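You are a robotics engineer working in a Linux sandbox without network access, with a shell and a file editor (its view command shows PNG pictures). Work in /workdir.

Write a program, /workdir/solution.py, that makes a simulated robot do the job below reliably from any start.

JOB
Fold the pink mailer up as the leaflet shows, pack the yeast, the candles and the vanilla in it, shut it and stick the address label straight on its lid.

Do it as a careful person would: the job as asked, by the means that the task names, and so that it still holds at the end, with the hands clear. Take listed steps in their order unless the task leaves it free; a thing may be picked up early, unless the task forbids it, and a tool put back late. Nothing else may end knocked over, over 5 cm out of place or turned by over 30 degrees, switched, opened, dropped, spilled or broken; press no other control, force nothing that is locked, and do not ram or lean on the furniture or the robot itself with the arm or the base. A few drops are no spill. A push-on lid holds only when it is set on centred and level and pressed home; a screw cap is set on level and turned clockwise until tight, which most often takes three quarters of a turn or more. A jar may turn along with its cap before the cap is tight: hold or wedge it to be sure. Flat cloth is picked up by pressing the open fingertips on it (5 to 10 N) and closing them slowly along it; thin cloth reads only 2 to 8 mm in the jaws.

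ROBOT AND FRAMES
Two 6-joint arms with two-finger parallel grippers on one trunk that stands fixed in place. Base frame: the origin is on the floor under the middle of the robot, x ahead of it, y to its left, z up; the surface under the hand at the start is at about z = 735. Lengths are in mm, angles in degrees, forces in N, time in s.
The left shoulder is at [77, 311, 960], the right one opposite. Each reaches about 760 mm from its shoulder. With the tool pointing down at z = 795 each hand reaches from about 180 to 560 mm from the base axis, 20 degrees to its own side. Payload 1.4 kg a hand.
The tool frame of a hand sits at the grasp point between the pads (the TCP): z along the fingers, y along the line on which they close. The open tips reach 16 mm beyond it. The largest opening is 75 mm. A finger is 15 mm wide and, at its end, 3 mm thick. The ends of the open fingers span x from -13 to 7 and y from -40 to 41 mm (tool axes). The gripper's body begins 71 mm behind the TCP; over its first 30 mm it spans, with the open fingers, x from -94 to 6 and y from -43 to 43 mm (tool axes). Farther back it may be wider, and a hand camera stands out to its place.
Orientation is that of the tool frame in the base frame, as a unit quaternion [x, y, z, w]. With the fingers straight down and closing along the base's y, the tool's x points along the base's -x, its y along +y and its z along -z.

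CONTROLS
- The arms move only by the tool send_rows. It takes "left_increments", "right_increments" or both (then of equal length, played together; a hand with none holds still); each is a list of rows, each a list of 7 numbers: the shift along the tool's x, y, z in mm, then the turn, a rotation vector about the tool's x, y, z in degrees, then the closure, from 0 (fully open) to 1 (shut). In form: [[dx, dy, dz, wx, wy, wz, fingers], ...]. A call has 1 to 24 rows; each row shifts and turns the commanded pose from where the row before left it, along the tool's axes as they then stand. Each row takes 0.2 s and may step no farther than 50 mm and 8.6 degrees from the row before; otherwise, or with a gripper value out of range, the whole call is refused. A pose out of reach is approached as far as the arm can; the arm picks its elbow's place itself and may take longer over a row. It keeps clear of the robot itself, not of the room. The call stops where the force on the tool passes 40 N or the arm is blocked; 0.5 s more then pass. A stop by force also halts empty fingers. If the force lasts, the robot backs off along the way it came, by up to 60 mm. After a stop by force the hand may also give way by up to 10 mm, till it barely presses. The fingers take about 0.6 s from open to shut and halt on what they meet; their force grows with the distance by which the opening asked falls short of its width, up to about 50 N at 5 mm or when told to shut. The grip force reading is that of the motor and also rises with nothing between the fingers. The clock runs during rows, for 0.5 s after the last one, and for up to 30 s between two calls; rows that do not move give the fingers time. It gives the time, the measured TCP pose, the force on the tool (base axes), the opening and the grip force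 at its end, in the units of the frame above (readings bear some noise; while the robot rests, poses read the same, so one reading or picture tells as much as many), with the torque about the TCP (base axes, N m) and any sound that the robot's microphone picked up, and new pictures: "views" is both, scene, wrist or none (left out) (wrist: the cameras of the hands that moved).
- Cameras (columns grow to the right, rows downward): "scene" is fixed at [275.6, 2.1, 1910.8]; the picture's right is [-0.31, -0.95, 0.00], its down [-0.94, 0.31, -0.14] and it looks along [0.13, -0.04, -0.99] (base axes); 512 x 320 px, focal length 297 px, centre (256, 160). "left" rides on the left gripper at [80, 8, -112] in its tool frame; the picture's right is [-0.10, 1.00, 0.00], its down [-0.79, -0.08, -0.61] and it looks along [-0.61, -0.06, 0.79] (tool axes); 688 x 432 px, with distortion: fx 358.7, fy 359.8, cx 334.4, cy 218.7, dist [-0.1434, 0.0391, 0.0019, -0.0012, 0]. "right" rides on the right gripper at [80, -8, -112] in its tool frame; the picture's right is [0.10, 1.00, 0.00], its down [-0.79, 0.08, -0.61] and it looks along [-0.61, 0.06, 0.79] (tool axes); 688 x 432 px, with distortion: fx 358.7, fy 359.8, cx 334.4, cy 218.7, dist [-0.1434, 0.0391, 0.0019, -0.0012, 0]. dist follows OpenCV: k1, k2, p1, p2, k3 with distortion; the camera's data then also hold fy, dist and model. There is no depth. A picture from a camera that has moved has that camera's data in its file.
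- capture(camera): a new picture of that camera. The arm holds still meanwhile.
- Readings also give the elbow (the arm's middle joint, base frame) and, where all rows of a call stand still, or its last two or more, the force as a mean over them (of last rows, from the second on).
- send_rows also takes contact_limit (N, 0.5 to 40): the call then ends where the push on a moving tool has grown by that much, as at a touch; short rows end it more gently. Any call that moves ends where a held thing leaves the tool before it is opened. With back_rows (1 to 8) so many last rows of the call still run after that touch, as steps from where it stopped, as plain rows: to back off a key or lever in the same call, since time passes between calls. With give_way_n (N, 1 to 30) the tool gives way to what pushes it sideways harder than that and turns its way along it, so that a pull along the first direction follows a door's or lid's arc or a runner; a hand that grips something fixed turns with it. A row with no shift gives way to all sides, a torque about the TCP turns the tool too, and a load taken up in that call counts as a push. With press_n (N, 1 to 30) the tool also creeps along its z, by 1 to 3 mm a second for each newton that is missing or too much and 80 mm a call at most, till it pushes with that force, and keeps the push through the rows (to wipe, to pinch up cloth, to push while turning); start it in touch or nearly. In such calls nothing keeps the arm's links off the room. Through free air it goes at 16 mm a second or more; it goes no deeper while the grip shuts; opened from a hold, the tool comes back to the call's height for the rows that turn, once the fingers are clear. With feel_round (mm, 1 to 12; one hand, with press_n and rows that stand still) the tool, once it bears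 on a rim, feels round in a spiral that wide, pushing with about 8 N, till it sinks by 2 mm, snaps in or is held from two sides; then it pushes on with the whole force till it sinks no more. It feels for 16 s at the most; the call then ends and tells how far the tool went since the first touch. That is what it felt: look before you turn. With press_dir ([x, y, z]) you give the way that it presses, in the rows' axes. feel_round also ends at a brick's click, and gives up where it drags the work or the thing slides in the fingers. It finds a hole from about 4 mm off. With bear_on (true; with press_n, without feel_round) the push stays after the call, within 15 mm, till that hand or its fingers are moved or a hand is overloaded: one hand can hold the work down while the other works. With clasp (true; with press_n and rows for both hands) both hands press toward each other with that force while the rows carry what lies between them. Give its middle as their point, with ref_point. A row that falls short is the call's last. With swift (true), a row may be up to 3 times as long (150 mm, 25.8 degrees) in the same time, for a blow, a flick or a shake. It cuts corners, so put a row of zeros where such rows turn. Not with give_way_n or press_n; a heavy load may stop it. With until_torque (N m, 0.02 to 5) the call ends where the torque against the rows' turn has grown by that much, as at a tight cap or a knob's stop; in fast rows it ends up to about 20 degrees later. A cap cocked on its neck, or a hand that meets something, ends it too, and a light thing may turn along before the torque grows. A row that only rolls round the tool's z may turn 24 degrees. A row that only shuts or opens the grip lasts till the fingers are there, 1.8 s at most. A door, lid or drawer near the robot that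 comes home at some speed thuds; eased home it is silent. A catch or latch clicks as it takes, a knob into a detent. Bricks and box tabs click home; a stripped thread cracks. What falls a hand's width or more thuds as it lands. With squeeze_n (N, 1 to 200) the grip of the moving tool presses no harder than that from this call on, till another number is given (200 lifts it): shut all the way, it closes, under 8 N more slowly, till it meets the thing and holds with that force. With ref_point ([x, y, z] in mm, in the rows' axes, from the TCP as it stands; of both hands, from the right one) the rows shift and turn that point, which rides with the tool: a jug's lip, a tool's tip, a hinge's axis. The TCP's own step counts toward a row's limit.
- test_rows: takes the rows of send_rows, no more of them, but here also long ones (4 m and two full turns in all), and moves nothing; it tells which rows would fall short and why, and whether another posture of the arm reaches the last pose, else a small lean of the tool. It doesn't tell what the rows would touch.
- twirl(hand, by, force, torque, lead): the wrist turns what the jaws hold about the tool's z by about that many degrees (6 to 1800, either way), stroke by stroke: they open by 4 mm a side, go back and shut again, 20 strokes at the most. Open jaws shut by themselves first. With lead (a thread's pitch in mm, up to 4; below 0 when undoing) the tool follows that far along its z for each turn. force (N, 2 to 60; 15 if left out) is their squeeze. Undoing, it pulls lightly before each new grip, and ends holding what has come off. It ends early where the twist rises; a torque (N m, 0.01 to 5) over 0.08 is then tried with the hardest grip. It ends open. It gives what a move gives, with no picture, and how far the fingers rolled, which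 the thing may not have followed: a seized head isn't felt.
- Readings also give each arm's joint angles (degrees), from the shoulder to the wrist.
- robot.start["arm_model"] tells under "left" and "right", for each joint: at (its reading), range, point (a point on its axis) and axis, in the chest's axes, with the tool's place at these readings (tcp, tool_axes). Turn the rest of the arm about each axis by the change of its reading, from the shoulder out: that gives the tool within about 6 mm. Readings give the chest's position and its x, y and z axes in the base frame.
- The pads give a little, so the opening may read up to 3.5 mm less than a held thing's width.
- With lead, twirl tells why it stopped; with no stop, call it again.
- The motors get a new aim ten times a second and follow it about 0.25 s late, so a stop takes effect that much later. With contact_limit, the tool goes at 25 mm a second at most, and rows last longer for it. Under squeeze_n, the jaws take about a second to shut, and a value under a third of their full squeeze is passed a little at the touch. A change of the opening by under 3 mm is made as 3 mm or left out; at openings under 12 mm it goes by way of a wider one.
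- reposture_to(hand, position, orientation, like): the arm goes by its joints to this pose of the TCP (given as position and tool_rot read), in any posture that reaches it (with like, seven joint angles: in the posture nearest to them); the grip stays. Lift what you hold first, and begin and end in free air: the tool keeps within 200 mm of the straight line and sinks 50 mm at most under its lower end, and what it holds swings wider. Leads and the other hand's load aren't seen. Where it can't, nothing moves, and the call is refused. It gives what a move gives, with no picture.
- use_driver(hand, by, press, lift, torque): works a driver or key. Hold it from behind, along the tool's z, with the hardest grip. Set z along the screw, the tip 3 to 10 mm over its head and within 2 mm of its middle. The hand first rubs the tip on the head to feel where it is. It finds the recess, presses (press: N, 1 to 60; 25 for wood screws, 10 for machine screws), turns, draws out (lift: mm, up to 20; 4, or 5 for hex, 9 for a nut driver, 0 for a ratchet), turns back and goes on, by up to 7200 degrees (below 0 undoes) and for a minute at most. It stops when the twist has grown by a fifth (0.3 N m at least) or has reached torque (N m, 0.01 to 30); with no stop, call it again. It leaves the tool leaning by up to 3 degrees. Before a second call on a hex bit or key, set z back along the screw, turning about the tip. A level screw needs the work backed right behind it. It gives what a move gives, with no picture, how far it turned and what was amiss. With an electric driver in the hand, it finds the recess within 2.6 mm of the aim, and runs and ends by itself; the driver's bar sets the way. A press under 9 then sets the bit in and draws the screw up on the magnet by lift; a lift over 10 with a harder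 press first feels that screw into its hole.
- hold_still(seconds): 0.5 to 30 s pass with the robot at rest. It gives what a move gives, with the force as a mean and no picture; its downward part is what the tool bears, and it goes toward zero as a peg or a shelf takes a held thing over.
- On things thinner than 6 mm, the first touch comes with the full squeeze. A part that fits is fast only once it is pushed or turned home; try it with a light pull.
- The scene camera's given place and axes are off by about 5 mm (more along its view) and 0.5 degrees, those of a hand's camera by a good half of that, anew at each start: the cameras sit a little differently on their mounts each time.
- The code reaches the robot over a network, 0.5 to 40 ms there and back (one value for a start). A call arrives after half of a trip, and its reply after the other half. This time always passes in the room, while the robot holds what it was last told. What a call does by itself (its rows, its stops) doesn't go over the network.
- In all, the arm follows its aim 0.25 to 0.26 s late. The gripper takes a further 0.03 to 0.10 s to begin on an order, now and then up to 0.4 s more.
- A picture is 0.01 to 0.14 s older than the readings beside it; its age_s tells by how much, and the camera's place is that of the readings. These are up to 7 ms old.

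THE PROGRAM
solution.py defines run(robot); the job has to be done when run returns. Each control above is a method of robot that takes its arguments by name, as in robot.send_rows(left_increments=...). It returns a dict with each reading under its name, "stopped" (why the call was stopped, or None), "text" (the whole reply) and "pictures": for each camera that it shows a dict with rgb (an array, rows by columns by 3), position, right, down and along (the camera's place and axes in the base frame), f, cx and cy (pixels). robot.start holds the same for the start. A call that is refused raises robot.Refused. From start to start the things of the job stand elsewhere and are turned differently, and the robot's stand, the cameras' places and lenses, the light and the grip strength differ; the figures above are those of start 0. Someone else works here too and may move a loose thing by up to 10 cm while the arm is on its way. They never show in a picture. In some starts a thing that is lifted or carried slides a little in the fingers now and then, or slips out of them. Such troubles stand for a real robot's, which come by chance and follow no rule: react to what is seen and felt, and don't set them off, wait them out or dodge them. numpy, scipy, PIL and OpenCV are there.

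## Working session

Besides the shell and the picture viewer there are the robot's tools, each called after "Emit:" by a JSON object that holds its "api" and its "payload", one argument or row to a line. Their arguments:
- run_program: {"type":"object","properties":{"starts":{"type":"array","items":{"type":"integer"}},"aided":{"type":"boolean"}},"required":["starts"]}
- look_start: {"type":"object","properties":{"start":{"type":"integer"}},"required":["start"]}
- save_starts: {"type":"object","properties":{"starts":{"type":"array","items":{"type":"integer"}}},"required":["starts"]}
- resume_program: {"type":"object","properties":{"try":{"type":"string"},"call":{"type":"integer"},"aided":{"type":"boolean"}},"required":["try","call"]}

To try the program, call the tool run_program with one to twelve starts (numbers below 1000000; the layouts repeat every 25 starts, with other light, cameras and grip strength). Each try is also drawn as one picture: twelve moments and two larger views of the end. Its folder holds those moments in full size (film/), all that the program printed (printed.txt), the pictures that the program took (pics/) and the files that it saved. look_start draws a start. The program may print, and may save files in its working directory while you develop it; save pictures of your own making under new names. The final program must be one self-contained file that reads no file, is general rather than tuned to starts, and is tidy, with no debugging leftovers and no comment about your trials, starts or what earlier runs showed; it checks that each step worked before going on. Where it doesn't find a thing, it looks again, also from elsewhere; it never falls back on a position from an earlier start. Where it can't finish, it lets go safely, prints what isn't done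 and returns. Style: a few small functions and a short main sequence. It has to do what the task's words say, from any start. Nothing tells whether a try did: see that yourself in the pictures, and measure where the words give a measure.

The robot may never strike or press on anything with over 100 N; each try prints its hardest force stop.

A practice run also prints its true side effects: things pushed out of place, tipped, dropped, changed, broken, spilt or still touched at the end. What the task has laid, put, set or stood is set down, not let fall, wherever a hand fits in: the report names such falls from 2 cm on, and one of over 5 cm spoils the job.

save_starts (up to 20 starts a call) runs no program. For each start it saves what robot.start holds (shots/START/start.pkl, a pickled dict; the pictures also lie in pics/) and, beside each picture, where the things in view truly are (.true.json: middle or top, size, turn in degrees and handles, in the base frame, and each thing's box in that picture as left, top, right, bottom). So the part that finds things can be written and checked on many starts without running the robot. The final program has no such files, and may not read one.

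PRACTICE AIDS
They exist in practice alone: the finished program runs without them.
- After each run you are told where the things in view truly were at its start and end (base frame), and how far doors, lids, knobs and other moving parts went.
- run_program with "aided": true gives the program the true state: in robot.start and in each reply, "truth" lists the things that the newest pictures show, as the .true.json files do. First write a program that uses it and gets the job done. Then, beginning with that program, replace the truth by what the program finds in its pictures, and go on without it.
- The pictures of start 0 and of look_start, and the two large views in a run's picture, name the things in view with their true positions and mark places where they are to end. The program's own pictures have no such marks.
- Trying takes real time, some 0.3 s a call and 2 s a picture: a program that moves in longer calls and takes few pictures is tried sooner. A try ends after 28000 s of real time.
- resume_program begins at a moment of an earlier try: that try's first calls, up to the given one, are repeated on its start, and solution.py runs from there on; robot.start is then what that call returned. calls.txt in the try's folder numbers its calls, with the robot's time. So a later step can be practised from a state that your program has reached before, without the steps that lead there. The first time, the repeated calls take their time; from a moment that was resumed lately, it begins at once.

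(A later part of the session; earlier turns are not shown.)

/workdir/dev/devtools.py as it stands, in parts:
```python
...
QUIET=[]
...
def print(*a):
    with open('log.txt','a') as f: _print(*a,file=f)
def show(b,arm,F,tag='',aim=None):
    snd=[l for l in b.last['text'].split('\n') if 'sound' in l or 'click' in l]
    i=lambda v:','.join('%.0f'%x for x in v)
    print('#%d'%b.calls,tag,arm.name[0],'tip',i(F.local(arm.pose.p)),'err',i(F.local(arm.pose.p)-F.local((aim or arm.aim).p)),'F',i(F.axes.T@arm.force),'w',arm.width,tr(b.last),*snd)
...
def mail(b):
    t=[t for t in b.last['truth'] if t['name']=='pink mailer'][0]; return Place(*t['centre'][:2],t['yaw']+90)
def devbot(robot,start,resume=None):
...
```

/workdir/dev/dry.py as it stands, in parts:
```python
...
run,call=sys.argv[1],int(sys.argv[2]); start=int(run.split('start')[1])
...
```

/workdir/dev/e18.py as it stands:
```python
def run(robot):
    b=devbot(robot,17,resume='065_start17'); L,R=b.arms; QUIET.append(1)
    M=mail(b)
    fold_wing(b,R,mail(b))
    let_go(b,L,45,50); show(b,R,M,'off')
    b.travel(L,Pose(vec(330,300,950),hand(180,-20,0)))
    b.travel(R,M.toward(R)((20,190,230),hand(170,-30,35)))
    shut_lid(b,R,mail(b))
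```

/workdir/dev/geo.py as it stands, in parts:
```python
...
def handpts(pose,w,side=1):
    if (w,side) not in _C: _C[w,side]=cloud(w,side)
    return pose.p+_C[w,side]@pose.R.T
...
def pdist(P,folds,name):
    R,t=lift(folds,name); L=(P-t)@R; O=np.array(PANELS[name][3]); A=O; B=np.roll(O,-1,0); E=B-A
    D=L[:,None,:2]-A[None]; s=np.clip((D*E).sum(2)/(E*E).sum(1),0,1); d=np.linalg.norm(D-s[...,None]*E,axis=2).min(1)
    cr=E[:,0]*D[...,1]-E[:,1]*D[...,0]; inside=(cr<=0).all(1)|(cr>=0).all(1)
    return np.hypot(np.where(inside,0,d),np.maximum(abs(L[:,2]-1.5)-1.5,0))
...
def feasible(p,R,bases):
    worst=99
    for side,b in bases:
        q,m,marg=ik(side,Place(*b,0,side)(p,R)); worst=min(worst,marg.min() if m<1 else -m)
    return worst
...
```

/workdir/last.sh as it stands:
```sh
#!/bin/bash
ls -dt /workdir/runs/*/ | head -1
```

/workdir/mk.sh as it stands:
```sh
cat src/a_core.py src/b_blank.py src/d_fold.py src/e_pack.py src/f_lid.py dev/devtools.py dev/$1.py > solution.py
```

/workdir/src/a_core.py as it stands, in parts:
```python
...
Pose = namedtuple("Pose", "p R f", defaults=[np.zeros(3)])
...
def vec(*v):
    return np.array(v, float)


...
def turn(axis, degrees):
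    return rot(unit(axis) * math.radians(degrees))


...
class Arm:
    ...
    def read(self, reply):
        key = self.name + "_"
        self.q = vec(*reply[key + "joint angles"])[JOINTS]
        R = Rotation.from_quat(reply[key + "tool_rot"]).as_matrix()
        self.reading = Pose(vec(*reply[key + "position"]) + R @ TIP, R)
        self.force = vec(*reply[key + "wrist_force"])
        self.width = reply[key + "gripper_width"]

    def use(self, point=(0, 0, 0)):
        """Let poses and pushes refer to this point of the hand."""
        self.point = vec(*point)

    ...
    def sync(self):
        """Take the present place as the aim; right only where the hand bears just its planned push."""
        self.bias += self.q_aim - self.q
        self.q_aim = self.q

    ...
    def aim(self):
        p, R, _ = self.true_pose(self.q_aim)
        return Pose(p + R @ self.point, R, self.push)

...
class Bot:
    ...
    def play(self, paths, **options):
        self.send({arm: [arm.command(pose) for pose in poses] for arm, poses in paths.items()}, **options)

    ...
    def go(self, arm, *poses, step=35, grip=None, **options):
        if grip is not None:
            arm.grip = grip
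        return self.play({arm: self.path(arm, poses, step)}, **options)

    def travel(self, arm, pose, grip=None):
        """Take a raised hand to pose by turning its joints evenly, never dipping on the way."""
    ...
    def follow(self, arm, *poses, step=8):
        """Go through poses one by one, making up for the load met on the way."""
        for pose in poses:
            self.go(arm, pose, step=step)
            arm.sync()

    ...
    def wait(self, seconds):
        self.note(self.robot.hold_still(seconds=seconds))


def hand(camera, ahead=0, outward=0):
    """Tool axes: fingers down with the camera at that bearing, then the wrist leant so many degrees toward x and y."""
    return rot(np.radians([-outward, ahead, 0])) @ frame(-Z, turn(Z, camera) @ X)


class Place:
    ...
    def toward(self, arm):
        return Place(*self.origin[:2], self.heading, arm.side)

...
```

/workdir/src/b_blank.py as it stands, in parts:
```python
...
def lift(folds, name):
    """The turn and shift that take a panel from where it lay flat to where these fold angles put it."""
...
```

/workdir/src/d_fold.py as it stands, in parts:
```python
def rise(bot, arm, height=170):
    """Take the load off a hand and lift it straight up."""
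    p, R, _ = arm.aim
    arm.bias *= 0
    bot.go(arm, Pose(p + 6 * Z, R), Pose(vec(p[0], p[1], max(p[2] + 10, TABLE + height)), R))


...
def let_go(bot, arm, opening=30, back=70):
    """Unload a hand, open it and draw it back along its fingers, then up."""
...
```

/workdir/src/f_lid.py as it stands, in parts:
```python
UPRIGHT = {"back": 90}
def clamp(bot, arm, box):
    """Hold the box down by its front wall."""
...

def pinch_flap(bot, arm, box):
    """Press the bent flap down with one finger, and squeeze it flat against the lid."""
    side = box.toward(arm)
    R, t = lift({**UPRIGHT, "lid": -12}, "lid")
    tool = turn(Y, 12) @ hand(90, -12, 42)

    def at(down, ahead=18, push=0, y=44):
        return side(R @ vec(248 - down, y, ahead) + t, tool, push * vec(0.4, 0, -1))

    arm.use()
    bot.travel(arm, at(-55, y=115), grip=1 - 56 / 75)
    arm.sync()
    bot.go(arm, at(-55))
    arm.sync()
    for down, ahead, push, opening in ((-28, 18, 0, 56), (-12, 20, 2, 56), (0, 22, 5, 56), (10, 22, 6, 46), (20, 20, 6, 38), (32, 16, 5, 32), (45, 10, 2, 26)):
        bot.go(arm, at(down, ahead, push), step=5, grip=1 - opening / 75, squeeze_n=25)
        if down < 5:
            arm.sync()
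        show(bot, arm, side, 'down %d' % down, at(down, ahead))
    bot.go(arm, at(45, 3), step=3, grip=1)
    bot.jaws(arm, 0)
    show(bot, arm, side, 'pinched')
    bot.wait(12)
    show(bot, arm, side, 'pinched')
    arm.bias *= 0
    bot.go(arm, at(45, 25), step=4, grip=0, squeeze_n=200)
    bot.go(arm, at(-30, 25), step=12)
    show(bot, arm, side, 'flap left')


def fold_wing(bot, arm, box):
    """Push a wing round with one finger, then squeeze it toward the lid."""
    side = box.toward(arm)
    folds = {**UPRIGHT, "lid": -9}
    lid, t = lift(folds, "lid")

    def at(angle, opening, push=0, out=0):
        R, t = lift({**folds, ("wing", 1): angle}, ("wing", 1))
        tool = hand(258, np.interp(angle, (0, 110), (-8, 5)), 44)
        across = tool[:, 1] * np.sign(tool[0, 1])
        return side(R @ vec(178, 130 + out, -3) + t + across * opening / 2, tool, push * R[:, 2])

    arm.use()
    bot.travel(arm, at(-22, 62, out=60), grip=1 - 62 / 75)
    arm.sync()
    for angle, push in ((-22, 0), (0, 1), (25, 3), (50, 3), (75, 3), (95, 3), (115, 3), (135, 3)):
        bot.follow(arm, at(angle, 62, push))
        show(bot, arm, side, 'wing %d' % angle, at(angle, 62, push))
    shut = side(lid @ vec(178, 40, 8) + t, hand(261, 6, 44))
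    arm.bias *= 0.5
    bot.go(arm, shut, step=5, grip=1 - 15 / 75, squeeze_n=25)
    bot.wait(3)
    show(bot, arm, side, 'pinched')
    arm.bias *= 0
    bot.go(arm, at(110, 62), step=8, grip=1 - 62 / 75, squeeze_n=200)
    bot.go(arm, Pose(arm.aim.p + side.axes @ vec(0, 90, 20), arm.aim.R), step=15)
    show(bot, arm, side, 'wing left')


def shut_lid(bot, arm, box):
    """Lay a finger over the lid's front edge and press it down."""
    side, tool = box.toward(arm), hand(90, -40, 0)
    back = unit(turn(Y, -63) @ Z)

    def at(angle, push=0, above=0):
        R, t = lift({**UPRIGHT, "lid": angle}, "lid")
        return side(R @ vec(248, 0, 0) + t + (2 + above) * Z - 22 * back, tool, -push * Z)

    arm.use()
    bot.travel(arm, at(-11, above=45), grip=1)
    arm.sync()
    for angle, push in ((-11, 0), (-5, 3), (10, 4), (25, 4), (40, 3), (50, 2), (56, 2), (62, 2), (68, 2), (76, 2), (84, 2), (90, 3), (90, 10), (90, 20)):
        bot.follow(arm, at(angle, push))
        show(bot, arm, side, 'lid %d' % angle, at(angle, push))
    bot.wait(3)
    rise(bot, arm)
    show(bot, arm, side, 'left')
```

```bash
cd /workdir && python3 - <<'E'
s=open('src/f_lid.py').read()
i=s.index('def shut_lid')
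s=s[:i]+'''def shut_lid(bot, arm, helper, box):
    """Draw the lid down with one hand while the other steers the flap in behind the front wall."""
    side, other = box.toward(arm), box.toward(helper)

    def lid(angle, push=0, above=0):
        R, t = lift({**UPRIGHT, "lid": angle}, "lid")
        slope = turn(Y, -max(angle, 53))
        return side(R @ vec(248, 50, 0) + t + slope @ vec(3, 0, -22) + above * Z, hand(90, -30, 25), -push * Z)

    def flap(angle, bend, back=0):
        R, t = lift({**UPRIGHT, "lid": angle, "flap": bend}, "flap")
        tool = hand(90, -35, 45)
        return other(R @ vec(281, 55, -2) + t - back * tool[:, 2], tool, R[:, 2] * (back == 0) * 2)

    arm.use()
    helper.use()
    bot.travel(arm, lid(-11, above=45), grip=1)
    arm.sync()
    for angle, push in ((-11, 0), (-5, 3), (10, 4), (25, 4), (38, 3), (48, 2)):
        bot.follow(arm, lid(angle, push))
        show(bot, arm, side, 'lid %d' % angle, lid(angle, push))
    bot.travel(helper, flap(48, 90, 70), grip=1)
    bot.follow(helper, flap(48, 90, 10), flap(48, 120))
    show(bot, helper, other, 'flap', flap(48, 120))
    for angle, bend in ((55, 118), (62, 114), (68, 110)):
        bot.play({arm: [lid(angle - 3, 2), lid(angle, 2)], helper: [flap(angle - 3, bend), flap(angle, bend)]})
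        arm.sync()
        show(bot, arm, side, 'lid %d' % angle, lid(angle, 2))
        show(bot, helper, other, 'flap', flap(angle, bend))
    bot.go(helper, flap(68, 90, 15), flap(68, 90, 80), step=15)
    for angle, push in ((76, 2), (84, 2)):
        bot.follow(arm, lid(angle, push))
        show(bot, arm, side, 'lid %d' % angle, lid(angle, push))
    for push in (4, 12, 22):
        bot.go(arm, lid(91, push), step=5)
        show(bot, arm, side, 'push %d' % push)
    bot.wait(5)
    rise(bot, arm)
    show(bot, arm, side, 'left')
'''
open('src/f_lid.py','w').write(s)
open('dev/e19.py','w').write('''def run(robot):
    b=devbot(robot,17,resume='066_start17'); L,R=b.arms; QUIET.append(1)
    M=mail(b)
    b.travel(L,M.toward(L)((-60,190,200),hand(150,-30,35)))
    b.travel(R,M.toward(R)((40,190,230),hand(170,-30,35)))
    shut_lid(b,R,L,mail(b))
    b.wait(10); show(b,R,M,'end')
''')
E
sh mk.sh e19 && python3 dev/dry.py 066_start17 356
```

```text
dry ok, t=712 calls 380
```

Emit:
{"api": "resume_program", "payload": {
  "try": "066_start17",
  "call": 357,
  "aided": true
}}

```text
start 17: the program ran to its end; ended at 716 s after 24 calls; force stops 0; side effects: none; picture: runs/067_start17/film.png
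truly, at the start (base frame, mm): pink mailer middle [386.0, -38.0, 736.0], turned -91.0 degrees; yeast middle [507.0, 184.0, 745.0], turned 140.0 degrees; pink mailer inside top [390.0, -38.0, 738.0], turned -91.0 degrees; candles middle [479.0, 285.0, 744.0], turned 82.0 degrees; vanilla middle [474.0, 392.0, 744.0], turned 102.0 degrees; address label middle [432.0, -404.0, 810.0], turned -98.0 degrees; pink mailer left inner wall middle [389.0, 170.0, 736.0], turned to 0.0 degrees (shut 90.0, open 0.0); pink mailer left wall top middle [388.0, 133.0, 736.0], turned to 0.0 degrees (shut 90.0, open 0.0); pink mailer left outer wall middle [388.0, 95.0, 736.0], turned to 0.0 degrees (shut 90.0, open 0.0); pink mailer left front ear middle [293.0, 86.0, 736.0], turned to -0.0 degrees (shut 90.0, open 0.0); pink mailer left back ear middle [482.0, 83.0, 736.0], turned to 0.0 degrees (shut 90.0, open 0.0); label feeder middle [472.0, -409.0, 772.0], turned -98.0 degrees; pink mailer left lid wing middle [578.0, 72.0, 736.0], turned to 0.0 degrees (shut 90.0, open 0.0); pink mailer front wall middle [290.0, -37.0, 736.0], turned to 0.0 degrees (shut 90.0, open 0.0); pink mailer back wall middle [482.0, -40.0, 736.0], turned to -0.0 degrees (shut 90.0, open 0.0); pink mailer right inner wall middle [383.0, -246.0, 736.0], turned to 0.0 degrees (shut 90.0, open 0.0)
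truly, at the end (base frame, mm): pink mailer middle [418.0, -41.0, 736.0], turned -96.0 degrees; yeast middle [511.0, 185.0, 745.0], turned 140.0 degrees; candles middle [479.0, 285.0, 744.0], turned 82.0 degrees; vanilla middle [474.0, 392.0, 744.0], turned 102.0 degrees; address label middle [432.0, -404.0, 810.0], turned -98.0 degrees; pink mailer tuck flap middle [365.0, -35.0, 826.0], turned to 105.1 degrees (shut 90.0, open 0.0); pink mailer lid middle [424.0, -41.0, 831.0], turned to 63.8 degrees (shut 90.0, open 0.0); pink mailer right lid wing middle [404.0, -125.0, 808.0], turned to 93.6 degrees (shut 90.0, open 0.0); pink mailer right wall top middle [408.0, -135.0, 805.0], turned to 91.5 degrees (shut 90.0, open 0.0); pink mailer left front ear middle [395.0, 58.0, 770.0], turned to 89.5 degrees (shut 90.0, open 0.0); pink mailer left lid wing middle [422.0, 46.0, 808.0], turned to 90.7 degrees (shut 90.0, open 0.0); pink mailer right front ear middle [374.0, -132.0, 770.0], turned to 89.5 degrees (shut 90.0, open 0.0); pink mailer left wall top middle [429.0, 54.0, 805.0], turned to 90.9 degrees (shut 90.0, open 0.0); pink mailer right inner wall middle [409.0, -132.0, 771.0], turned to 88.0 degrees (shut 90.0, open 0.0); pink mailer right outer wall middle [408.0, -139.0, 771.0], turned to 89.6 degrees (shut 90.0, open 0.0); pink mailer front wall middle [357.0, -34.0, 771.0], turned to 89.5 degrees (shut 90.0, open 0.0)
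truly, parts that move: pink mailer left inner wall turns from 90 (shut) to 0 (open) degrees: 0 at the start, 0 to 88.5 on the way, 88.5 at the end; pink mailer left wall top turns from 90 (shut) to 0 (open) degrees: 0 at the start, 0 to 91 on the way, 90.9 at the end; pink mailer left outer wall turns from 90 (shut) to 0 (open) degrees: 0 at the start, 0 to 89.6 on the way, 89.6 at the end; pink mailer left front ear turns from 90 (shut) to 0 (open) degrees: -0 at the start, -0 to 89.5 on the way, 89.5 at the end; pink mailer left back ear turns from 90 (shut) to 0 (open) degrees: 0 at the start, 0 to 89.6 on the way, 89.5 at the end; pink mailer left lid wing turns from 90 (shut) to 0 (open) degrees: 0 at the start, 0 to 90.8 on the way, 90.7 at the end; pink mailer front wall turns from 90 (shut) to 0 (open) degrees: 0 at the start, 0 to 91.1 on the way, 89.5 at the end; pink mailer back wall turns from 90 (shut) to 0 (open) degrees: -0 at the start, -0 to 91.1 on the way, 91.1 at the end
```

```bash
cd /workdir && cat $(./last.sh)/log.txt
```

```text
resume 660.6 660.6
#360 lid -11 r tip 103,52,173 err -1,2,-2 F 1,-1,2 w 0.0 M421,-35,736 y3 t0 flap=101 lid=-11 wL=91 wR=94
#361 lid -5 r tip 93,50,176 err 0,0,-1 F 3,-2,2 w 0.0 M422,-35,737 y3 t0 flap=101 lid=-6 wL=91 wR=94
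#362 lid 10 r tip 62,50,176 err 0,0,0 F 2,-1,2 w 0.0 M422,-35,737 y3 t0 flap=101 lid=7 wL=91 wR=94
#363 lid 25 r tip 33,50,168 err 0,-0,1 F 2,-1,4 w 0.0 M422,-35,736 y3 t0 flap=101 lid=22 wL=91 wR=94
#364 lid 38 r tip 9,50,155 err -1,0,2 F 3,-1,2 w 0.0 M421,-35,736 y3 t0 flap=101 lid=35 wL=91 wR=94
#365 lid 48 r tip -2,50,144 err 3,-0,5 F 1,-0,2 w 0.0 M422,-34,737 y3 t0 flap=101 lid=42 wL=91 wR=94
#368 flap l tip -33,55,120 err 3,-0,2 F -1,1,2 w 0.0 M425,-37,736 y-2 t0 flap=115 lid=42 wL=91 wR=94
#369 lid 55 r tip -11,51,130 err 3,1,1 F 2,-1,2 w 0.0 M423,-38,736 y-3 t0 flap=114 lid=50 wL=91 wR=94
#369 flap l tip -40,57,108 err 2,2,2 F -0,1,1 w 0.0 M423,-38,736 y-3 t0 flap=114 lid=50 wL=91 wR=94
#370 lid 62 r tip -20,51,119 err 0,1,-1 F 2,0,3 w 0.0 M422,-39,736 y-5 t0 flap=112 lid=59 wL=91 wR=94
#370 flap l tip -45,57,95 err 3,2,2 F -0,0,1 w 0.0 M422,-39,736 y-5 t0 flap=112 lid=59 wL=91 wR=94
#371 lid 68 r tip -28,50,109 err -2,0,-1 F 0,0,2 w 0.0 M421,-40,736 y-6 t0 flap=108 lid=66 wL=91 wR=94
#371 flap l tip -49,56,85 err 3,1,4 F 0,0,1 w 0.0 M421,-40,736 y-6 t0 flap=108 lid=66 wL=91 wR=94
#373 lid 76 r tip -32,50,96 err -2,-0,-2 F 1,-2,2 w 0.0 M420,-40,736 y-6 t0 flap=103 lid=75 wL=91 wR=94
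#374 lid 84 r tip -34,51,85 err -1,1,0 F 1,-1,2 w 0.0 M420,-40,736 y-6 t0 flap=103 lid=83 wL=91 wR=94
#375 push 4 r tip -36,52,72 err -2,2,-1 F -1,2,5 w 0.0 M419,-41,736 y-6 t0 flap=103 lid=92 wL=91 wR=94
#376 push 12 r tip -36,52,73 err -2,2,-0 F -1,1,14 w 0.0 M419,-41,736 y-6 t0 flap=103 lid=92 wL=91 wR=94
#377 push 22 r tip -37,53,70 err -3,3,-3 F 1,-0,21 w 0.0 M419,-41,736 y-6 t0 flap=103 lid=92 wL=91 wR=94
#379 left r tip -36,50,165 err -1,-0,-5 F -0,1,-2 w 0.0 M418,-41,736 y-6 t0 flap=105 lid=64 wL=91 wR=94
#380 end r tip -36,-50,165 err -2,-0,-5 F 1,-1,-1 w 0.0 M418,-41,736 y-6 t0 flap=105 lid=64 wL=91 wR=94
```

View /workdir/runs/067_start17/film.png

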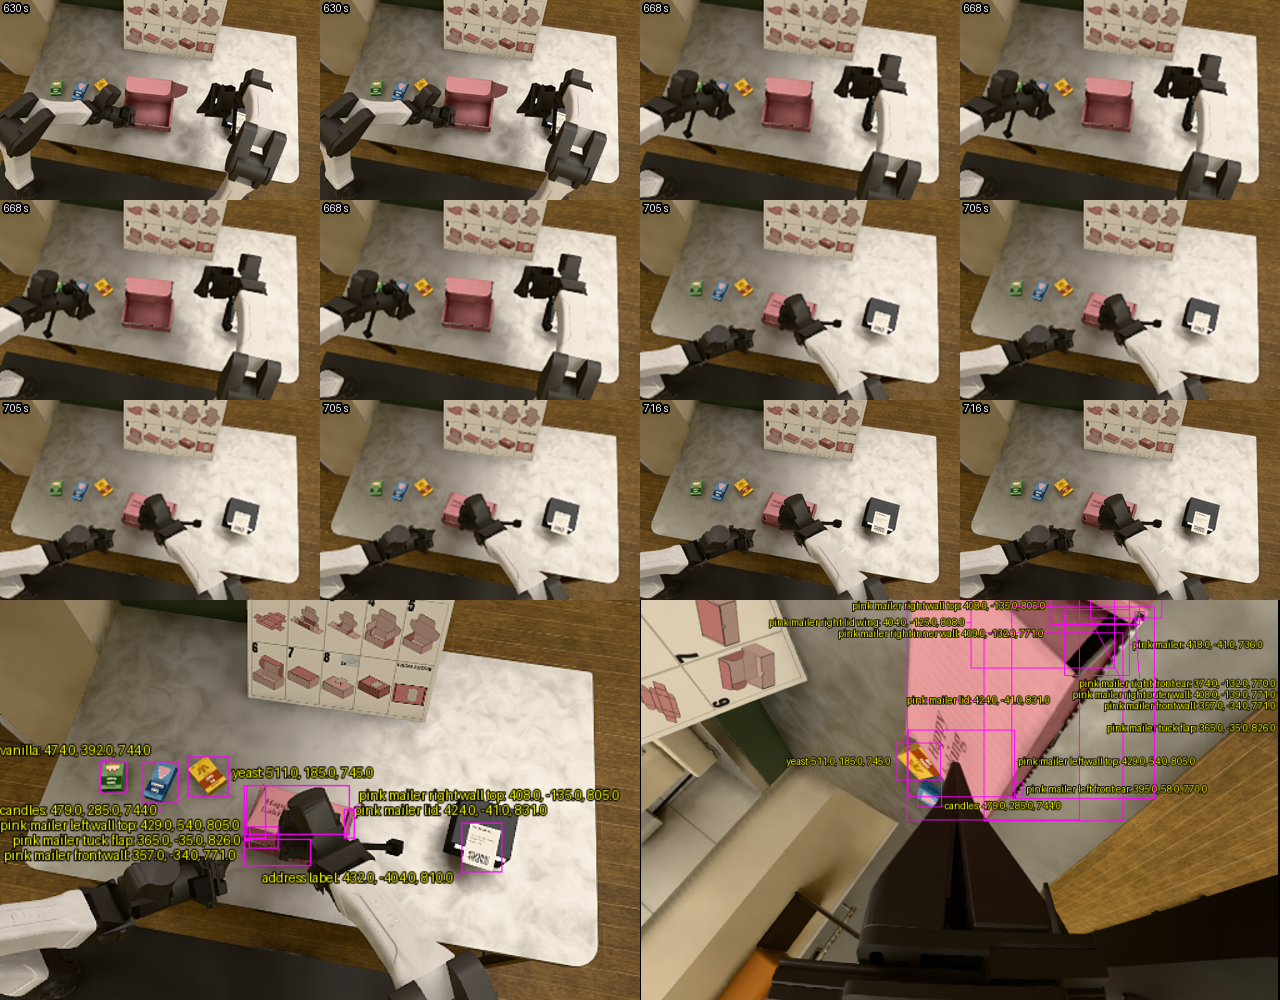

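```bash
cd /workdir
cat runs/064_start17/log.txt; cat runs/065_start17/log.txt; cat runs/065_start17/solution.py | tail -12; grep -c . runs/061_start17/log.txt; cat runs/061_start17/log.txt | tail -12
```

```text
resume 541.8 541.8
#297  l tip 74,56,191 err 1,-2,2 F 1,-2,0 w 2.5 M424,-33,736 y3 t0 flap=94 lid=-20
#299  l tip 48,112,188 err -1,-0,-9 F 0,-0,-2 w 30.4 M424,-33,737 y3 t0 flap=66 lid=-12
#302 down -28 l tip 78,45,216 err 2,1,-0 F 3,-1,1 w 56.3 M424,-33,737 y3 t0 flap=68 lid=-9
#303 down -12 l tip 76,45,202 err 5,1,1 F 3,-1,2 w 56.3 M424,-33,736 y3 t0 flap=78 lid=-4
#304 down 0 l tip 70,45,192 err 4,1,2 F 2,0,6 w 56.3 M424,-33,736 y3 t0 flap=104
#305 down 10 l tip 58,46,177 err -6,2,-3 F 0,-1,3 w 45.5 M424,-33,736 y3 t0 flap=122 lid=-9
#306 down 20 l tip 53,49,153 err -11,5,-17 F -0,0,3 w 38.0 M424,-33,736 y3 t0 flap=144 lid=-6
#307 down 32 l tip 53,50,141 err -12,6,-16 F -1,-0,4 w 31.3 M424,-33,736 y3 t0 flap=154 lid=-5
#308 down 45 l tip 56,49,136 err -12,5,-8 F 1,0,2 w 24.8 M424,-33,736 y3 t0 flap=160 lid=-5
#310 pinched l tip 59,47,135 err -16,3,-7 F -3,2,1 w 10.3 M424,-33,736 y3 t0 flap=172 lid=-3
#311 pinched l tip 59,47,135 err -16,3,-7 F -2,2,1 w 10.3 M424,-33,736 y3 t0 flap=172 lid=-3
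#313 flap left l tip 69,43,213 err -0,-1,-7 F -3,1,-0 w 74.9 M424,-33,736 y3 t0 flap=101 lid=-12
#314 end l tip 69,43,213 err -0,-1,-6 F -2,0,-1 w 74.9 M424,-33,737 y3 t0 flap=101 lid=-12
#315 end l tip 69,43,213 err -0,-1,-6 F -2,0,-0 w 74.9 M424,-33,737 y3 t0 flap=101 lid=-12
resume 581.3 581.3
#317 wing -22 l tip 115,120,112 err -5,-0,-2 F 4,-0,-1 w 61.7 M424,-33,737 y3 t0 lid=-12
#318 wing 0 l tip 103,125,116 err -1,-0,-1 F 4,1,-1 w 61.7 M424,-33,737 y3 t0 wL=6
#319 wing 25 l tip 84,123,118 err -2,-0,-1 F 4,1,-1 w 61.7 M424,-33,737 y3 t0 wL=16
#320 wing 50 l tip 72,116,121 err 2,2,-1 F 5,1,-2 w 61.7 M424,-33,737 y3 t0 wL=35
#321 wing 75 l tip 59,96,128 err -1,-2,5 F 4,2,-1 w 61.7 M424,-33,737 y3 t0 lid=-4 wL=73
#322 wing 95 l tip 60,83,126 err 2,-1,3 F 1,3,1 w 61.9 M424,-33,737 y3 t0 flap=101 lid=-8 wL=92
#323 wing 115 l tip 60,70,124 err 1,1,1 F -2,1,0 w 61.9 M424,-33,736 y3 t0 flap=101 lid=-10 wL=111
#324 wing 135 l tip 69,58,124 err 3,2,2 F -4,2,1 w 61.9 M424,-33,736 y3 t0 flap=101 lid=-12 wL=128
#326 pinched l tip 60,41,116 err -2,1,-2 F -2,0,-1 w 16.6 M425,-33,737 y2 t0 flap=101 lid=-6 wL=163
#328 wing left l tip 59,161,137 err -0,-1,-7 F -2,-0,1 w 62.1 M425,-33,737 y2 t0 wL=91
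#333 off r tip -22,-202,159 err -2,-2,-1 F -2,1,0 w 44.8 M424,-33,736 y3 t0 flap=101 lid=-11 wL=91
#339 clamped l tip -63,44,46 err -2,-1,0 F -2,-1,19 w 2.5 M423,-33,737 y3 t0 lid=-11 wL=91
def inbox(b):
    M=mail(b); print('box',M.origin,M.heading,*['%s %s y%.0f t%s'%(t['name'],M.local(vec(*t['centre'])),(t['yaw']-M.heading)%180,t['tilt']) for t in b.last['truth'] if t['name'] in('yeast','candles','vanilla')])
def run(robot):
    b=devbot(robot,17,resume='064_start17'); L,R=b.arms; QUIET.append(1)
    M=mail(b)
    b.go(L,Pose(L.aim.p+vec(0,150,0),L.aim.R))
    fold_wing(b,L,M)
    let_go(b,R,45,50); b.travel(R,M.toward(R)((-20,200,160),hand(180,-10,45))); show(b,R,M,'off')
    b.travel(L,M((-40,170,150),hand(180,-10,45)))
    clamp(b,L,mail(b))
    fold_wing(b,R,mail(b))
    let_go(b,L,45,50); show(b,R,M,'off')
10
resume 506.6 506.6
#285 clamped r tip -64,46,44 err -2,1,-2 F -1,1,15 w 2.5 M424,-33,736 y3 t0
#290 gripped l tip 63,56,225 err 2,-2,-1 F -1,1,2 w 2.3 M424,-33,736 y3 t0
#291 flap 30 l tip 69,59,223 err -0,0,0 F 1,1,0 w 2.5 M424,-33,736 y3 t0 flap=23 lid=-3
#292 flap 60 l tip 80,58,213 err 0,0,-0 F -3,-0,3 w 2.5 M424,-33,736 y3 t0 B=85 flap=54 lid=-11
#293 flap 90 l tip 93,57,195 err 0,-0,0 F -2,1,3 w 2.5 M424,-33,736 y3 t0 B=85 flap=85 lid=-22
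#294 flap 110 l tip 102,56,180 err 0,-0,0 F -2,0,5 w 2.3 M424,-33,736 y3 t0 B=85 flap=106 lid=-28
#295 flap 122 l tip 108,58,172 err 0,-0,1 F -4,0,5 w 2.3 M424,-33,736 y3 t0 B=85 flap=117 lid=-32
#299 flap left l tip 39,114,206 err -2,2,-13 F 2,-1,-0 w 30.4 M424,-33,737 y3 t0 flap=66 lid=-13
#300 end l tip 34,116,206 err -2,2,-13 F 2,-1,0 w 30.4 M424,-33,737 y3 t0 flap=66 lid=-13
```

```bash
cd /workdir && python3 - <<'E'
s=open('src/f_lid.py').read()
i=s.index('def pinch_flap'); j=s.index('def fold_wing')
open('tmp/old_pinch_flap.py','w').write(s[i:j]+s[s.index('def shut_lid'):])
s=s[:i]+s[j:]
i=s.index('def shut_lid')
s=s[:i]+'''def shut_lid(bot, arm, box):
    """Straddle the lid's front edge, so that one finger tucks the flap in while the other brings the lid down."""
    side = box.toward(arm)

    def move(lid, tip, finger, opening, push):
        tool = turn(Y, np.interp(lid, (20, 64, 72, 90), (0, -30, -12, -8))) @ hand(90, 0, np.interp(lid, (0, 64), (42, 20)))
        across = tool[:, 1] * np.sign(tool[0, 1])
        if opening is None:
            R, t = lift({**UPRIGHT, "lid": lid}, "lid")
            opening = (t - tip) @ R[:, 2] / (across @ R[:, 2])
        return side(tip - finger * across * opening / 2, tool, push), 1 - opening / 75

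    def on_flap(lid, flap, opening=None, push=0, off=0):
        R, t = lift({**UPRIGHT, "lid": lid, "flap": flap}, "flap")
        return move(lid, R @ vec(288, 15, -off) + t, -1, opening, push * R[:, 2] if opening else push * turn(Y, -lid) @ -X)

    def on_lid(lid, opening, push):
        R, t = lift({**UPRIGHT, "lid": lid}, "lid")
        return move(lid, R @ vec(214, 15, 0) + t, 1, opening, push * R[:, 2])

    arm.use()
    bot.travel(arm, *on_flap(-11, 60, 62, off=35))
    arm.sync()
    steps = [on_flap(-11, 60, 62), on_flap(0, 78, 62, 2), on_flap(11, 96, 62, 3), on_flap(20, 114, 55, 4), on_flap(22, 116, None, 2)]
    steps += [on_flap(lid, 116, None, 2) for lid in (33, 44, 52, 58, 65)] + [on_lid(70, 62, 2), on_lid(78, 75, 3), on_lid(86, 75, 4)]
    for pose, grip in steps:
        bot.go(arm, pose, step=6, grip=grip, squeeze_n=15)
        show(bot, arm, side, 'w %.0f' % (75 - 75 * grip), pose)
        arm.sync()
    for push in (6, 14):
        bot.go(arm, on_lid(92, 75, push)[0], step=4)
        show(bot, arm, side, 'push %d' % push)
    bot.wait(5)
    rise(bot, arm)
    show(bot, arm, side, 'left')
'''
open('src/f_lid.py','w').write(s)
open('dev/e19.py','w').write('''def run(robot):
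    b=devbot(robot,17,resume='064_start17'); L,R=b.arms; QUIET.append(1)
    M=mail(b)
    b.go(L,Pose(L.aim.p+vec(0,90,0),L.aim.R))
    fold_wing(b,L,M)
    let_go(b,R,45,50); b.travel(R,M.toward(R)((-20,200,160),hand(180,-10,45))); show(b,R,M,'off')
    b.travel(L,M((-40,170,150),hand(180,-10,45)))
    clamp(b,L,mail(b))
    fold_wing(b,R,mail(b))
    let_go(b,L,45,50); show(b,R,M,'off')
    b.travel(L,M.toward(L)((-60,230,200),hand(150,-30,35)))
    b.travel(R,M.toward(R)((40,190,250),hand(170,-20,40)))
    shut_lid(b,R,mail(b))
    b.wait(20); show(b,R,M,'end')
''')
E
sh mk.sh e19 && python3 dev/dry.py 064_start17 299; grep ' w ' tmp/dry/log.txt | tail -18 | cut -c1-60
cat > tmp/t.py <<'E'
exec(open('/workdir/dev/geo.py').read())
for flap in (101,66,58):
  for angle in (-22,25,75,115,135,170):
    folds={'back':90,'lid':-9,'flap':flap,('wing',1):min(angle,165)}
    R,t=lift(folds,('wing',1)); tool=hand(258,np.interp(angle,(0,110),(-8,5)),44); across=tool[:,1]*np.sign(tool[0,1])
    p=R@vec(178,130,-3)+t+across*31; w=62
    if angle==170:
        l,t=lift(folds,'lid'); p=l@vec(178,40,8)+t; tool=hand(261,6,44); w=15
    P=handpts(Pose(p,tool),w); print(flap,angle,'%.0f'%pdist(P,folds,'flap').min(),end=' | ')
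  print()
E
python3 tmp/t.py; sed -n 298,302p runs/064_start17/calls.txt | cut -c1-120
```

```text
#308 wing 95 l tip 57,83,127 err -0,0,-0 F 0,0,0 w 62.0 M424
#309 wing 115 l tip 59,68,126 err -0,0,-0 F 0,0,0 w 62.0 M42
#310 wing 135 l tip 67,55,125 err -0,0,-0 F 0,0,0 w 62.0 M42
#312 pinched l tip 62,40,118 err 0,-0,0 F 0,0,0 w 15.0 M424,
#314 wing left l tip 58,162,146 err 0,0,0 F 0,0,0 w 62.0 M42
#319 off r tip -20,-200,160 err 0,0,0 F 0,0,0 w 45.0 M424,-3
#324 clamped l tip -62,45,46 err 0,-0,-0 F 0,0,0 w 2.5 M424,
#326 wing -22 r tip 118,122,123 err -0,-0,-0 F 0,0,0 w 62.0 
#327 wing 0 r tip 103,127,125 err -0,-0,0 F 0,0,0 w 62.0 M42
#328 wing 25 r tip 85,124,126 err 0,-0,0 F 0,0,0 w 62.0 M424
#329 wing 50 r tip 70,114,128 err 0,0,0 F 0,0,0 w 62.0 M424,
#330 wing 75 r tip 60,98,128 err -0,0,0 F 0,0,0 w 62.0 M424,
#331 wing 95 r tip 57,83,127 err -0,-0,-0 F 0,0,0 w 62.0 M42
#332 wing 115 r tip 59,68,126 err -0,-0,-0 F 0,0,0 w 62.0 M4
#333 wing 135 r tip 67,55,125 err -0,-0,-0 F 0,0,0 w 62.0 M4
#335 pinched r tip 62,40,118 err -0,0,0 F 0,0,0 w 15.0 M424,
#337 wing left r tip 58,162,146 err 0,0,0 F 0,0,0 w 62.0 M42
#341 off r tip 58,-162,146 err 0,0,0 F 0,0,0 w 62.0 M424,-33
101 -22 76 | 101 25 68 | 101 75 42 | 101 115 25 | 101 135 21 | 101 170 12 | 
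66 -22 77 | 66 25 69 | 66 75 43 | 66 115 26 | 66 135 21 | 66 170 13 | 
58 -22 77 | 58 25 69 | 58 75 43 | 58 115 26 | 58 135 21 | 58 170 13 | 
298 543.4 s send_rows
299 544.7 s send_rows
300 546.3 s send_rows
301 551.4 s send_rows
302 552.5 s send_rowsTraceback (most recent call last):
  File "/workdir/dev/dry.py", line 25, in <module>
    G['run'](f); print('dry ok, t=%.0f calls %d'%(f.t,G['BOT'][0].calls))
    ~~~~~~~~^^^
  File "solution.py", line 766, in run
    shut_lid(b,R,mail(b))
    ~~~~~~~~^^^^^^^^^^^^^
  File "solution.py", line 683, in shut_lid
    bot.travel(arm, *on_flap(-11, 60, 62, off=35))
    ~~~~~~~~~~^^^^^^^^^^^^^^^^^^^^^^^^^^^^^^^^^^^^
  File "solution.py", line 243, in travel
    raise Failed(f"the {arm.name} hand does not reach {pose.p.round()}")
Failed: the right hand does not reach [533. -42. 975.]
```

```bash
cd /workdir && cat > tmp/t.py <<'E'
exec(open('/workdir/dev/geo.py').read())
for side,bs in ((-1,[(385,-70),(385,15),(425,-70),(425,15)]),(1,[(385,-70),(385,15),(425,-70),(425,15)])):
  print('side',side)
  for p in ((84,15,235),(84,40,235),(84,40,215),(70,40,205),(30,40,172),(15,15,152)):
    print(p,end=' ')
    for psi,lam in((0,42),(0,50),(-10,42),(-10,50),(-20,42)):
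        print((psi,lam),[int(feasible(p,turn(Y,psi)@hand(90,0,lam),[(side,b)])) for b in bs],end=' ')
    print()
E
python3 tmp/t.py
```

```text
side -1
(84, 15, 235) (0, 42) [21, 26, 12, 11] (0, 50) [27, 36, 19, 26] (-10, 42) [37, 42, 31, 34] (-10, 50) [42, 48, 37, 44] (-20, 42) [50, 56, 48, 51] 
(84, 40, 235) (0, 42) [19, 25, 10, 13] (0, 50) [24, 34, 16, 25] (-10, 42) [35, 41, 29, 34] (-10, 50) [39, 46, 33, 43] (-20, 42) [46, 55, 44, 51] 
(84, 40, 215) (0, 42) [24, 30, 16, 20] (0, 50) [28, 39, 21, 30] (-10, 42) [39, 45, 34, 39] (-10, 50) [41, 46, 38, 45] (-20, 42) [46, 57, 44, 55] 
(70, 40, 205) (0, 42) [28, 35, 21, 27] (0, 50) [32, 42, 26, 36] (-10, 42) [43, 49, 38, 44] (-10, 50) [41, 46, 40, 45] (-20, 42) [47, 58, 45, 56] 
(30, 40, 172) (0, 42) [40, 48, 35, 42] (0, 50) [39, 43, 39, 42] (-10, 42) [49, 56, 47, 55] (-10, 50) [41, 48, 41, 46] (-20, 42) [49, 59, 47, 58] 
(15, 15, 152) (0, 42) [48, 53, 44, 50] (0, 50) [40, 45, 40, 44] (-10, 42) [53, 59, 51, 57] (-10, 50) [44, 51, 43, 49] (-20, 42) [48, 57, 51, 62] 
side 1
(84, 15, 235) (0, 42) [24, 25, -15, 13] (0, 50) [39, 34, 25, 25] (-10, 42) [41, 41, 32, 34] (-10, 50) [52, 46, 45, 42] (-20, 42) [56, 55, 50, 51] 
(84, 40, 235) (0, 42) [25, 24, -5, 13] (0, 50) [38, 31, 27, 23] (-10, 42) [42, 39, 34, 33] (-10, 50) [50, 44, 45, 40] (-20, 42) [56, 54, 51, 50] 
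(84, 40, 215) (0, 42) [31, 28, 16, 19] (0, 50) [43, 36, 32, 28] (-10, 42) [46, 44, 39, 38] (-10, 50) [50, 44, 48, 43] (-20, 42) [61, 54, 55, 52] 
(70, 40, 205) (0, 42) [36, 33, 26, 25] (0, 50) [45, 40, 39, 33] (-10, 42) [51, 48, 44, 42] (-10, 50) [50, 44, 49, 43] (-20, 42) [64, 55, 59, 52] 
(30, 40, 172) (0, 42) [50, 46, 43, 40] (0, 50) [47, 42, 45, 41] (-10, 42) [60, 54, 58, 53] (-10, 50) [52, 46, 50, 44] (-20, 42) [66, 56, 64, 55] 
(15, 15, 152) (0, 42) [56, 51, 50, 48] (0, 50) [49, 43, 47, 42] (-10, 42) [62, 57, 60, 55] (-10, 50) [55, 48, 53, 47] (-20, 42) [65, 53, 67, 59] 
```

```bash
cd /workdir && python3 - <<'E'
s=open('src/f_lid.py').read()
s=s.replace("np.interp(lid, (20, 64, 72, 90), (0, -30, -12, -8))) @ hand(90, 0, np.interp(lid, (0, 64), (42, 20)))","np.interp(lid, (-11, 20, 64, 72, 90), (-10, 0, -30, -12, -8))) @ hand(90, 0, np.interp(lid, (0, 64), (45, 20)))")
s=s.replace("""    bot.travel(arm, *on_flap(-11, 60, 62, off=35))
""","""    (p, R, _), grip = on_flap(-11, 60, 62)
    bot.travel(arm, Pose(p + side.axes @ vec(0, 110, 25), R), grip)
    bot.go(arm, Pose(p + 25 * Z, R))
""").replace(", push=0, off=0):",", push=0):").replace("vec(288, 15, -off)","vec(288, 15, 0)")
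open('src/f_lid.py','w').write(s)
E
sh mk.sh e19 && python3 dev/dry.py 064_start17 299; grep '#... w ' tmp/dry/log.txt | tail -18 | cut -c1-60
```

```text
dry ok, t=673 calls 363
#346 w 62 r tip 85,15,219 err -0,0,0 F 0,0,0 w 62.0 M424,-33
#347 w 62 r tip 53,15,201 err -0,0,0 F 0,0,0 w 62.0 M424,-33
#348 w 62 r tip 31,15,177 err -0,0,0 F 0,0,0 w 62.0 M424,-33
#349 w 55 r tip 19,15,154 err -0,0,0 F 0,0,0 w 55.0 M424,-33
#350 w 41 r tip 10,15,151 err -0,0,0 F 0,0,0 w 40.7 M424,-33
#351 w 42 r tip -4,15,139 err -0,-0,-0 F 0,0,0 w 41.8 M424,-
#352 w 43 r tip -15,15,124 err -0,-0,-0 F 0,0,0 w 43.0 M424,
#353 w 44 r tip -20,15,112 err -0,0,-0 F 0,0,0 w 44.1 M424,-
#354 w 45 r tip -24,15,103 err -0,0,-0 F 0,0,0 w 45.0 M424,-
#355 w 48 r tip -25,15,91 err -0,0,-0 F 0,0,0 w 47.9 M424,-3
#356 w 62 r tip -46,15,92 err 0,-0,-0 F 0,0,0 w 62.0 M424,-3
#357 w 75 r tip -57,15,82 err 0,-0,-0 F 0,0,0 w 75.0 M424,-3
#358 w 75 r tip -59,15,72 err -0,0,-0 F 0,0,0 w 75.0 M424,-3
```

```bash
cd /workdir && sed -i 's/R @ vec(214, 15, 0)/R @ vec(208, 15, 0)/' src/f_lid.py && sh mk.sh e19 && python3 dev/dry.py 064_start17 299
```

```text
dry ok, t=673 calls 363
```

Emit:
{"api": "resume_program", "payload": {
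  "try": "064_start17",
  "call": 300,
  "aided": true
}}

```text
start 17: the program crashed; ended at 667 s after 65 calls; force stops 0; side effects: mo box lid is still touched; mo box flap is still touched; picture: runs/068_start17/film.png
truly, at the start (base frame, mm): pink mailer middle [386.0, -38.0, 736.0], turned -91.0 degrees; yeast middle [507.0, 184.0, 745.0], turned 140.0 degrees; pink mailer inside top [390.0, -38.0, 738.0], turned -91.0 degrees; candles middle [479.0, 285.0, 744.0], turned 82.0 degrees; vanilla middle [474.0, 392.0, 744.0], turned 102.0 degrees; address label middle [432.0, -404.0, 810.0], turned -98.0 degrees; pink mailer left inner wall middle [389.0, 170.0, 736.0], turned to 0.0 degrees (shut 90.0, open 0.0); pink mailer left wall top middle [388.0, 133.0, 736.0], turned to 0.0 degrees (shut 90.0, open 0.0); pink mailer left outer wall middle [388.0, 95.0, 736.0], turned to 0.0 degrees (shut 90.0, open 0.0); pink mailer left front ear middle [293.0, 86.0, 736.0], turned to -0.0 degrees (shut 90.0, open 0.0); pink mailer left back ear middle [482.0, 83.0, 736.0], turned to 0.0 degrees (shut 90.0, open 0.0); label feeder middle [472.0, -409.0, 772.0], turned -98.0 degrees; pink mailer left lid wing middle [578.0, 72.0, 736.0], turned to 0.0 degrees (shut 90.0, open 0.0); pink mailer front wall middle [290.0, -37.0, 736.0], turned to 0.0 degrees (shut 90.0, open 0.0); pink mailer back wall middle [482.0, -40.0, 736.0], turned to -0.0 degrees (shut 90.0, open 0.0); pink mailer right inner wall middle [383.0, -246.0, 736.0], turned to 0.0 degrees (shut 90.0, open 0.0)
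truly, at the end (base frame, mm): pink mailer middle [419.0, -22.0, 737.0], turned -78.0 degrees; yeast middle [511.0, 185.0, 745.0], turned 140.0 degrees; pink mailer inside top [423.0, -21.0, 738.0], turned -78.0 degrees; candles middle [479.0, 285.0, 744.0], turned 82.0 degrees; address label middle [432.0, -404.0, 810.0], turned -98.0 degrees; pink mailer lid middle [457.0, -14.0, 861.0], turned to 24.1 degrees (shut 90.0, open 0.0); pink mailer right lid wing middle [452.0, -103.0, 851.0], turned to 92.3 degrees (shut 90.0, open 0.0); pink mailer tuck flap middle [406.0, -25.0, 902.0], turned to 91.2 degrees (shut 90.0, open 0.0); pink mailer right wall top middle [439.0, -115.0, 805.0], turned to 91.3 degrees (shut 90.0, open 0.0); pink mailer back wall middle [479.0, -9.0, 771.0], turned to 89.2 degrees (shut 90.0, open 0.0); pink mailer right inner wall middle [438.0, -112.0, 771.0], turned to 88.1 degrees (shut 90.0, open 0.0); pink mailer front wall middle [359.0, -36.0, 771.0], turned to 90.0 degrees (shut 90.0, open 0.0); pink mailer right outer wall middle [440.0, -119.0, 771.0], turned to 89.6 degrees (shut 90.0, open 0.0); pink mailer right back ear middle [473.0, -108.0, 770.0], turned to 89.5 degrees (shut 90.0, open 0.0); pink mailer left lid wing middle [415.0, 65.0, 851.0], turned to 91.8 degrees (shut 90.0, open 0.0); pink mailer left wall top middle [398.0, 71.0, 805.0], turned to 90.7 degrees (shut 90.0, open 0.0)
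truly, parts that move: pink mailer left inner wall turns from 90 (shut) to 0 (open) degrees: 0 at the start, 0 to 88.5 on the way, 88.5 at the end; pink mailer left wall top turns from 90 (shut) to 0 (open) degrees: 0 at the start, 0 to 91 on the way, 90.7 at the end; pink mailer left outer wall turns from 90 (shut) to 0 (open) degrees: 0 at the start, 0 to 89.6 on the way, 89.6 at the end; pink mailer left front ear turns from 90 (shut) to 0 (open) degrees: -0 at the start, -0 to -0 on the way, -0 at the end; pink mailer left back ear turns from 90 (shut) to 0 (open) degrees: 0 at the start, 0 to 89.6 on the way, 89.6 at the end; pink mailer left lid wing turns from 90 (shut) to 0 (open) degrees: 0 at the start, -1.3 to 166.5 on the way, 91.8 at the end; pink mailer front wall turns from 90 (shut) to 0 (open) degrees: 0 at the start, 0 to 91.1 on the way, 90 at the end; pink mailer back wall turns from 90 (shut) to 0 (open) degrees: -0 at the start, -0 to 91.1 on the way, 89.2 at the end
Traceback (most recent call last):
  File "solution.py", line 768, in run
    shut_lid(b,R,mail(b))
    ~~~~~~~~^^^^^^^^^^^^^
  File "solution.py", line 694, in shut_lid
    bot.go(arm, on_lid(92, 75, push)[0], step=4)
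    ~~~~~~^^^^^^^^^^^^^^^^^^^^^^^^^^^^^^^^^^^^^^
  File "solution.py", line 237, in go
    return self.play({arm: self.path(arm, poses, step)}, **options)
           ~~~~~~~~~^^^^^^^^^^^^^^^^^^^^^^^^^^^^^^^^^^^^^^^^^^^^^^^
  File "solution.py", line 225, in play
    self.send({arm: [arm.command(pose) for pose in poses] for arm, poses in paths.items()}, **options)
    ~~~~~~~~~^^^^^^^^^^^^^^^^^^^^^^^^^^^^^^^^^^^^^^^^^^^^^^^^^^^^^^^^^^^^^^^^^^^^^^^^^^^^^^^^^^^^^^^^^
  File "solution.py", line 222, in send
    raise Failed(stop or "a pose was out of reach")
<run_path>.Failed: stopped in row 4 (right hand): the arm was blocked (hand on something outside); the commanded pose is now the measured one
```

```bash
cd /workdir && cat $(./last.sh)/log.txt | tail -24 | cut -c1-150
```

```text
#332 wing 75 r tip 63,96,131 err 3,-2,3 F 1,2,-1 w 62.5 M423,-35,738 y3 t2 lid=-6 wR=70
#333 wing 95 r tip 55,80,133 err -2,-3,6 F -4,1,0 w 62.6 M423,-35,737 y3 t0 flap=66 lid=-11 wR=95
#334 wing 115 r tip 61,69,127 err 2,1,1 F -4,2,1 w 62.6 M423,-35,737 y3 t0 flap=66 lid=-13 wR=111
#335 wing 135 r tip 70,57,125 err 3,2,0 F -3,2,1 w 62.6 M423,-35,736 y3 t0 flap=66 lid=-14 wR=129
#337 pinched r tip 60,42,115 err -2,2,-3 F 1,1,-1 w 14.2 M423,-35,737 y3 t0 flap=66 lid=-7 wR=166
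#339 wing left r tip 57,162,143 err -1,0,-3 F -2,-1,-0 w 61.9 M423,-35,737 y3 t0 wL=92 wR=92
#343 off r tip 56,-164,143 err -1,-1,-3 F -3,1,-0 w 61.9 M422,-36,736 y3 t0 flap=66 wL=92 wR=92
#348 w 62 r tip 86,16,218 err 1,1,-0 F 3,-0,2 w 61.9 M422,-36,736 y3 t0 flap=72 lid=-12 wL=92 wR=92
#349 w 62 r tip 49,17,196 err -4,2,-5 F 4,-0,2 w 61.9 M422,-36,736 y3 t0 flap=94 wL=92 wR=92
#350 w 62 r tip 34,17,180 err 3,2,3 F 3,-0,4 w 61.9 M422,-36,736 y3 t0 flap=104 lid=8 wL=92 wR=92
#351 w 55 r tip 32,17,152 err 13,2,-2 F 1,0,3 w 52.9 M425,-36,736 y3 t0 flap=126 lid=2 wL=92 wR=92
   TEXT stopped in row 4 (right hand): the held thing left the tool; the commanded pose is now the measured one
   TEXT stopped in row 1 (right hand): the held thing left the tool; the commanded pose is now the measured one
#354 w 41 r tip -18,12,148 err -28,-3,-3 F 4,-1,-0 w 40.7 M354,-32,740 y4 t1 flap=142 lid=-5 wL=92 wR=92
#355 w 42 r tip -8,14,142 err -4,-1,3 F 2,0,1 w 40.3 M374,-36,737 y5 t0 flap=144 lid=4 wL=92 wR=92
#356 w 43 r tip -10,14,128 err 5,-1,4 F 2,0,0 w 41.6 M385,-34,740 y5 t3 flap=142 lid=10 wL=92 wR=92
#357 w 44 r tip -15,14,116 err 6,-1,4 F 2,-1,1 w 42.8 M382,-32,738 y4 t1 flap=140 lid=17 wL=92 wR=92
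#358 w 45 r tip -20,14,107 err 4,-1,4 F 1,0,3 w 43.6 M377,-31,736 y5 t0 flap=138 lid=22 wL=92 wR=92
#359 w 48 r tip -15,13,103 err 10,-2,12 F -3,2,10 w 48.1 M381,-27,737 y5 t0 flap=134 lid=24 wL=92 wR=92
#360 w 62 r tip -22,13,105 err 19,-2,15 F -3,3,10 w 62.3 M381,-27,737 y5 t0 flap=95 lid=17 wL=92 wR=92
#361 w 75 r tip -25,11,104 err 26,-4,23 F -3,3,18 w 75.1 M382,-27,740 y5 t3 flap=95 lid=18 wL=92 wR=92
#362 w 75 r tip -9,10,94 err 44,-5,23 F 3,3,20 w 75.1 M386,-27,759 y5 t22 flap=95 lid=40 wL=92 wR=92
#363 push 6 r tip -7,9,86 err 46,-6,22 F 5,4,23 w 75.1 M386,-26,762 y6 t24 flap=94 lid=47 wL=92 wR=92
   TEXT stopped in row 4 (right hand): the arm was blocked (hand on something outside); the commanded pose is now the measured one
```

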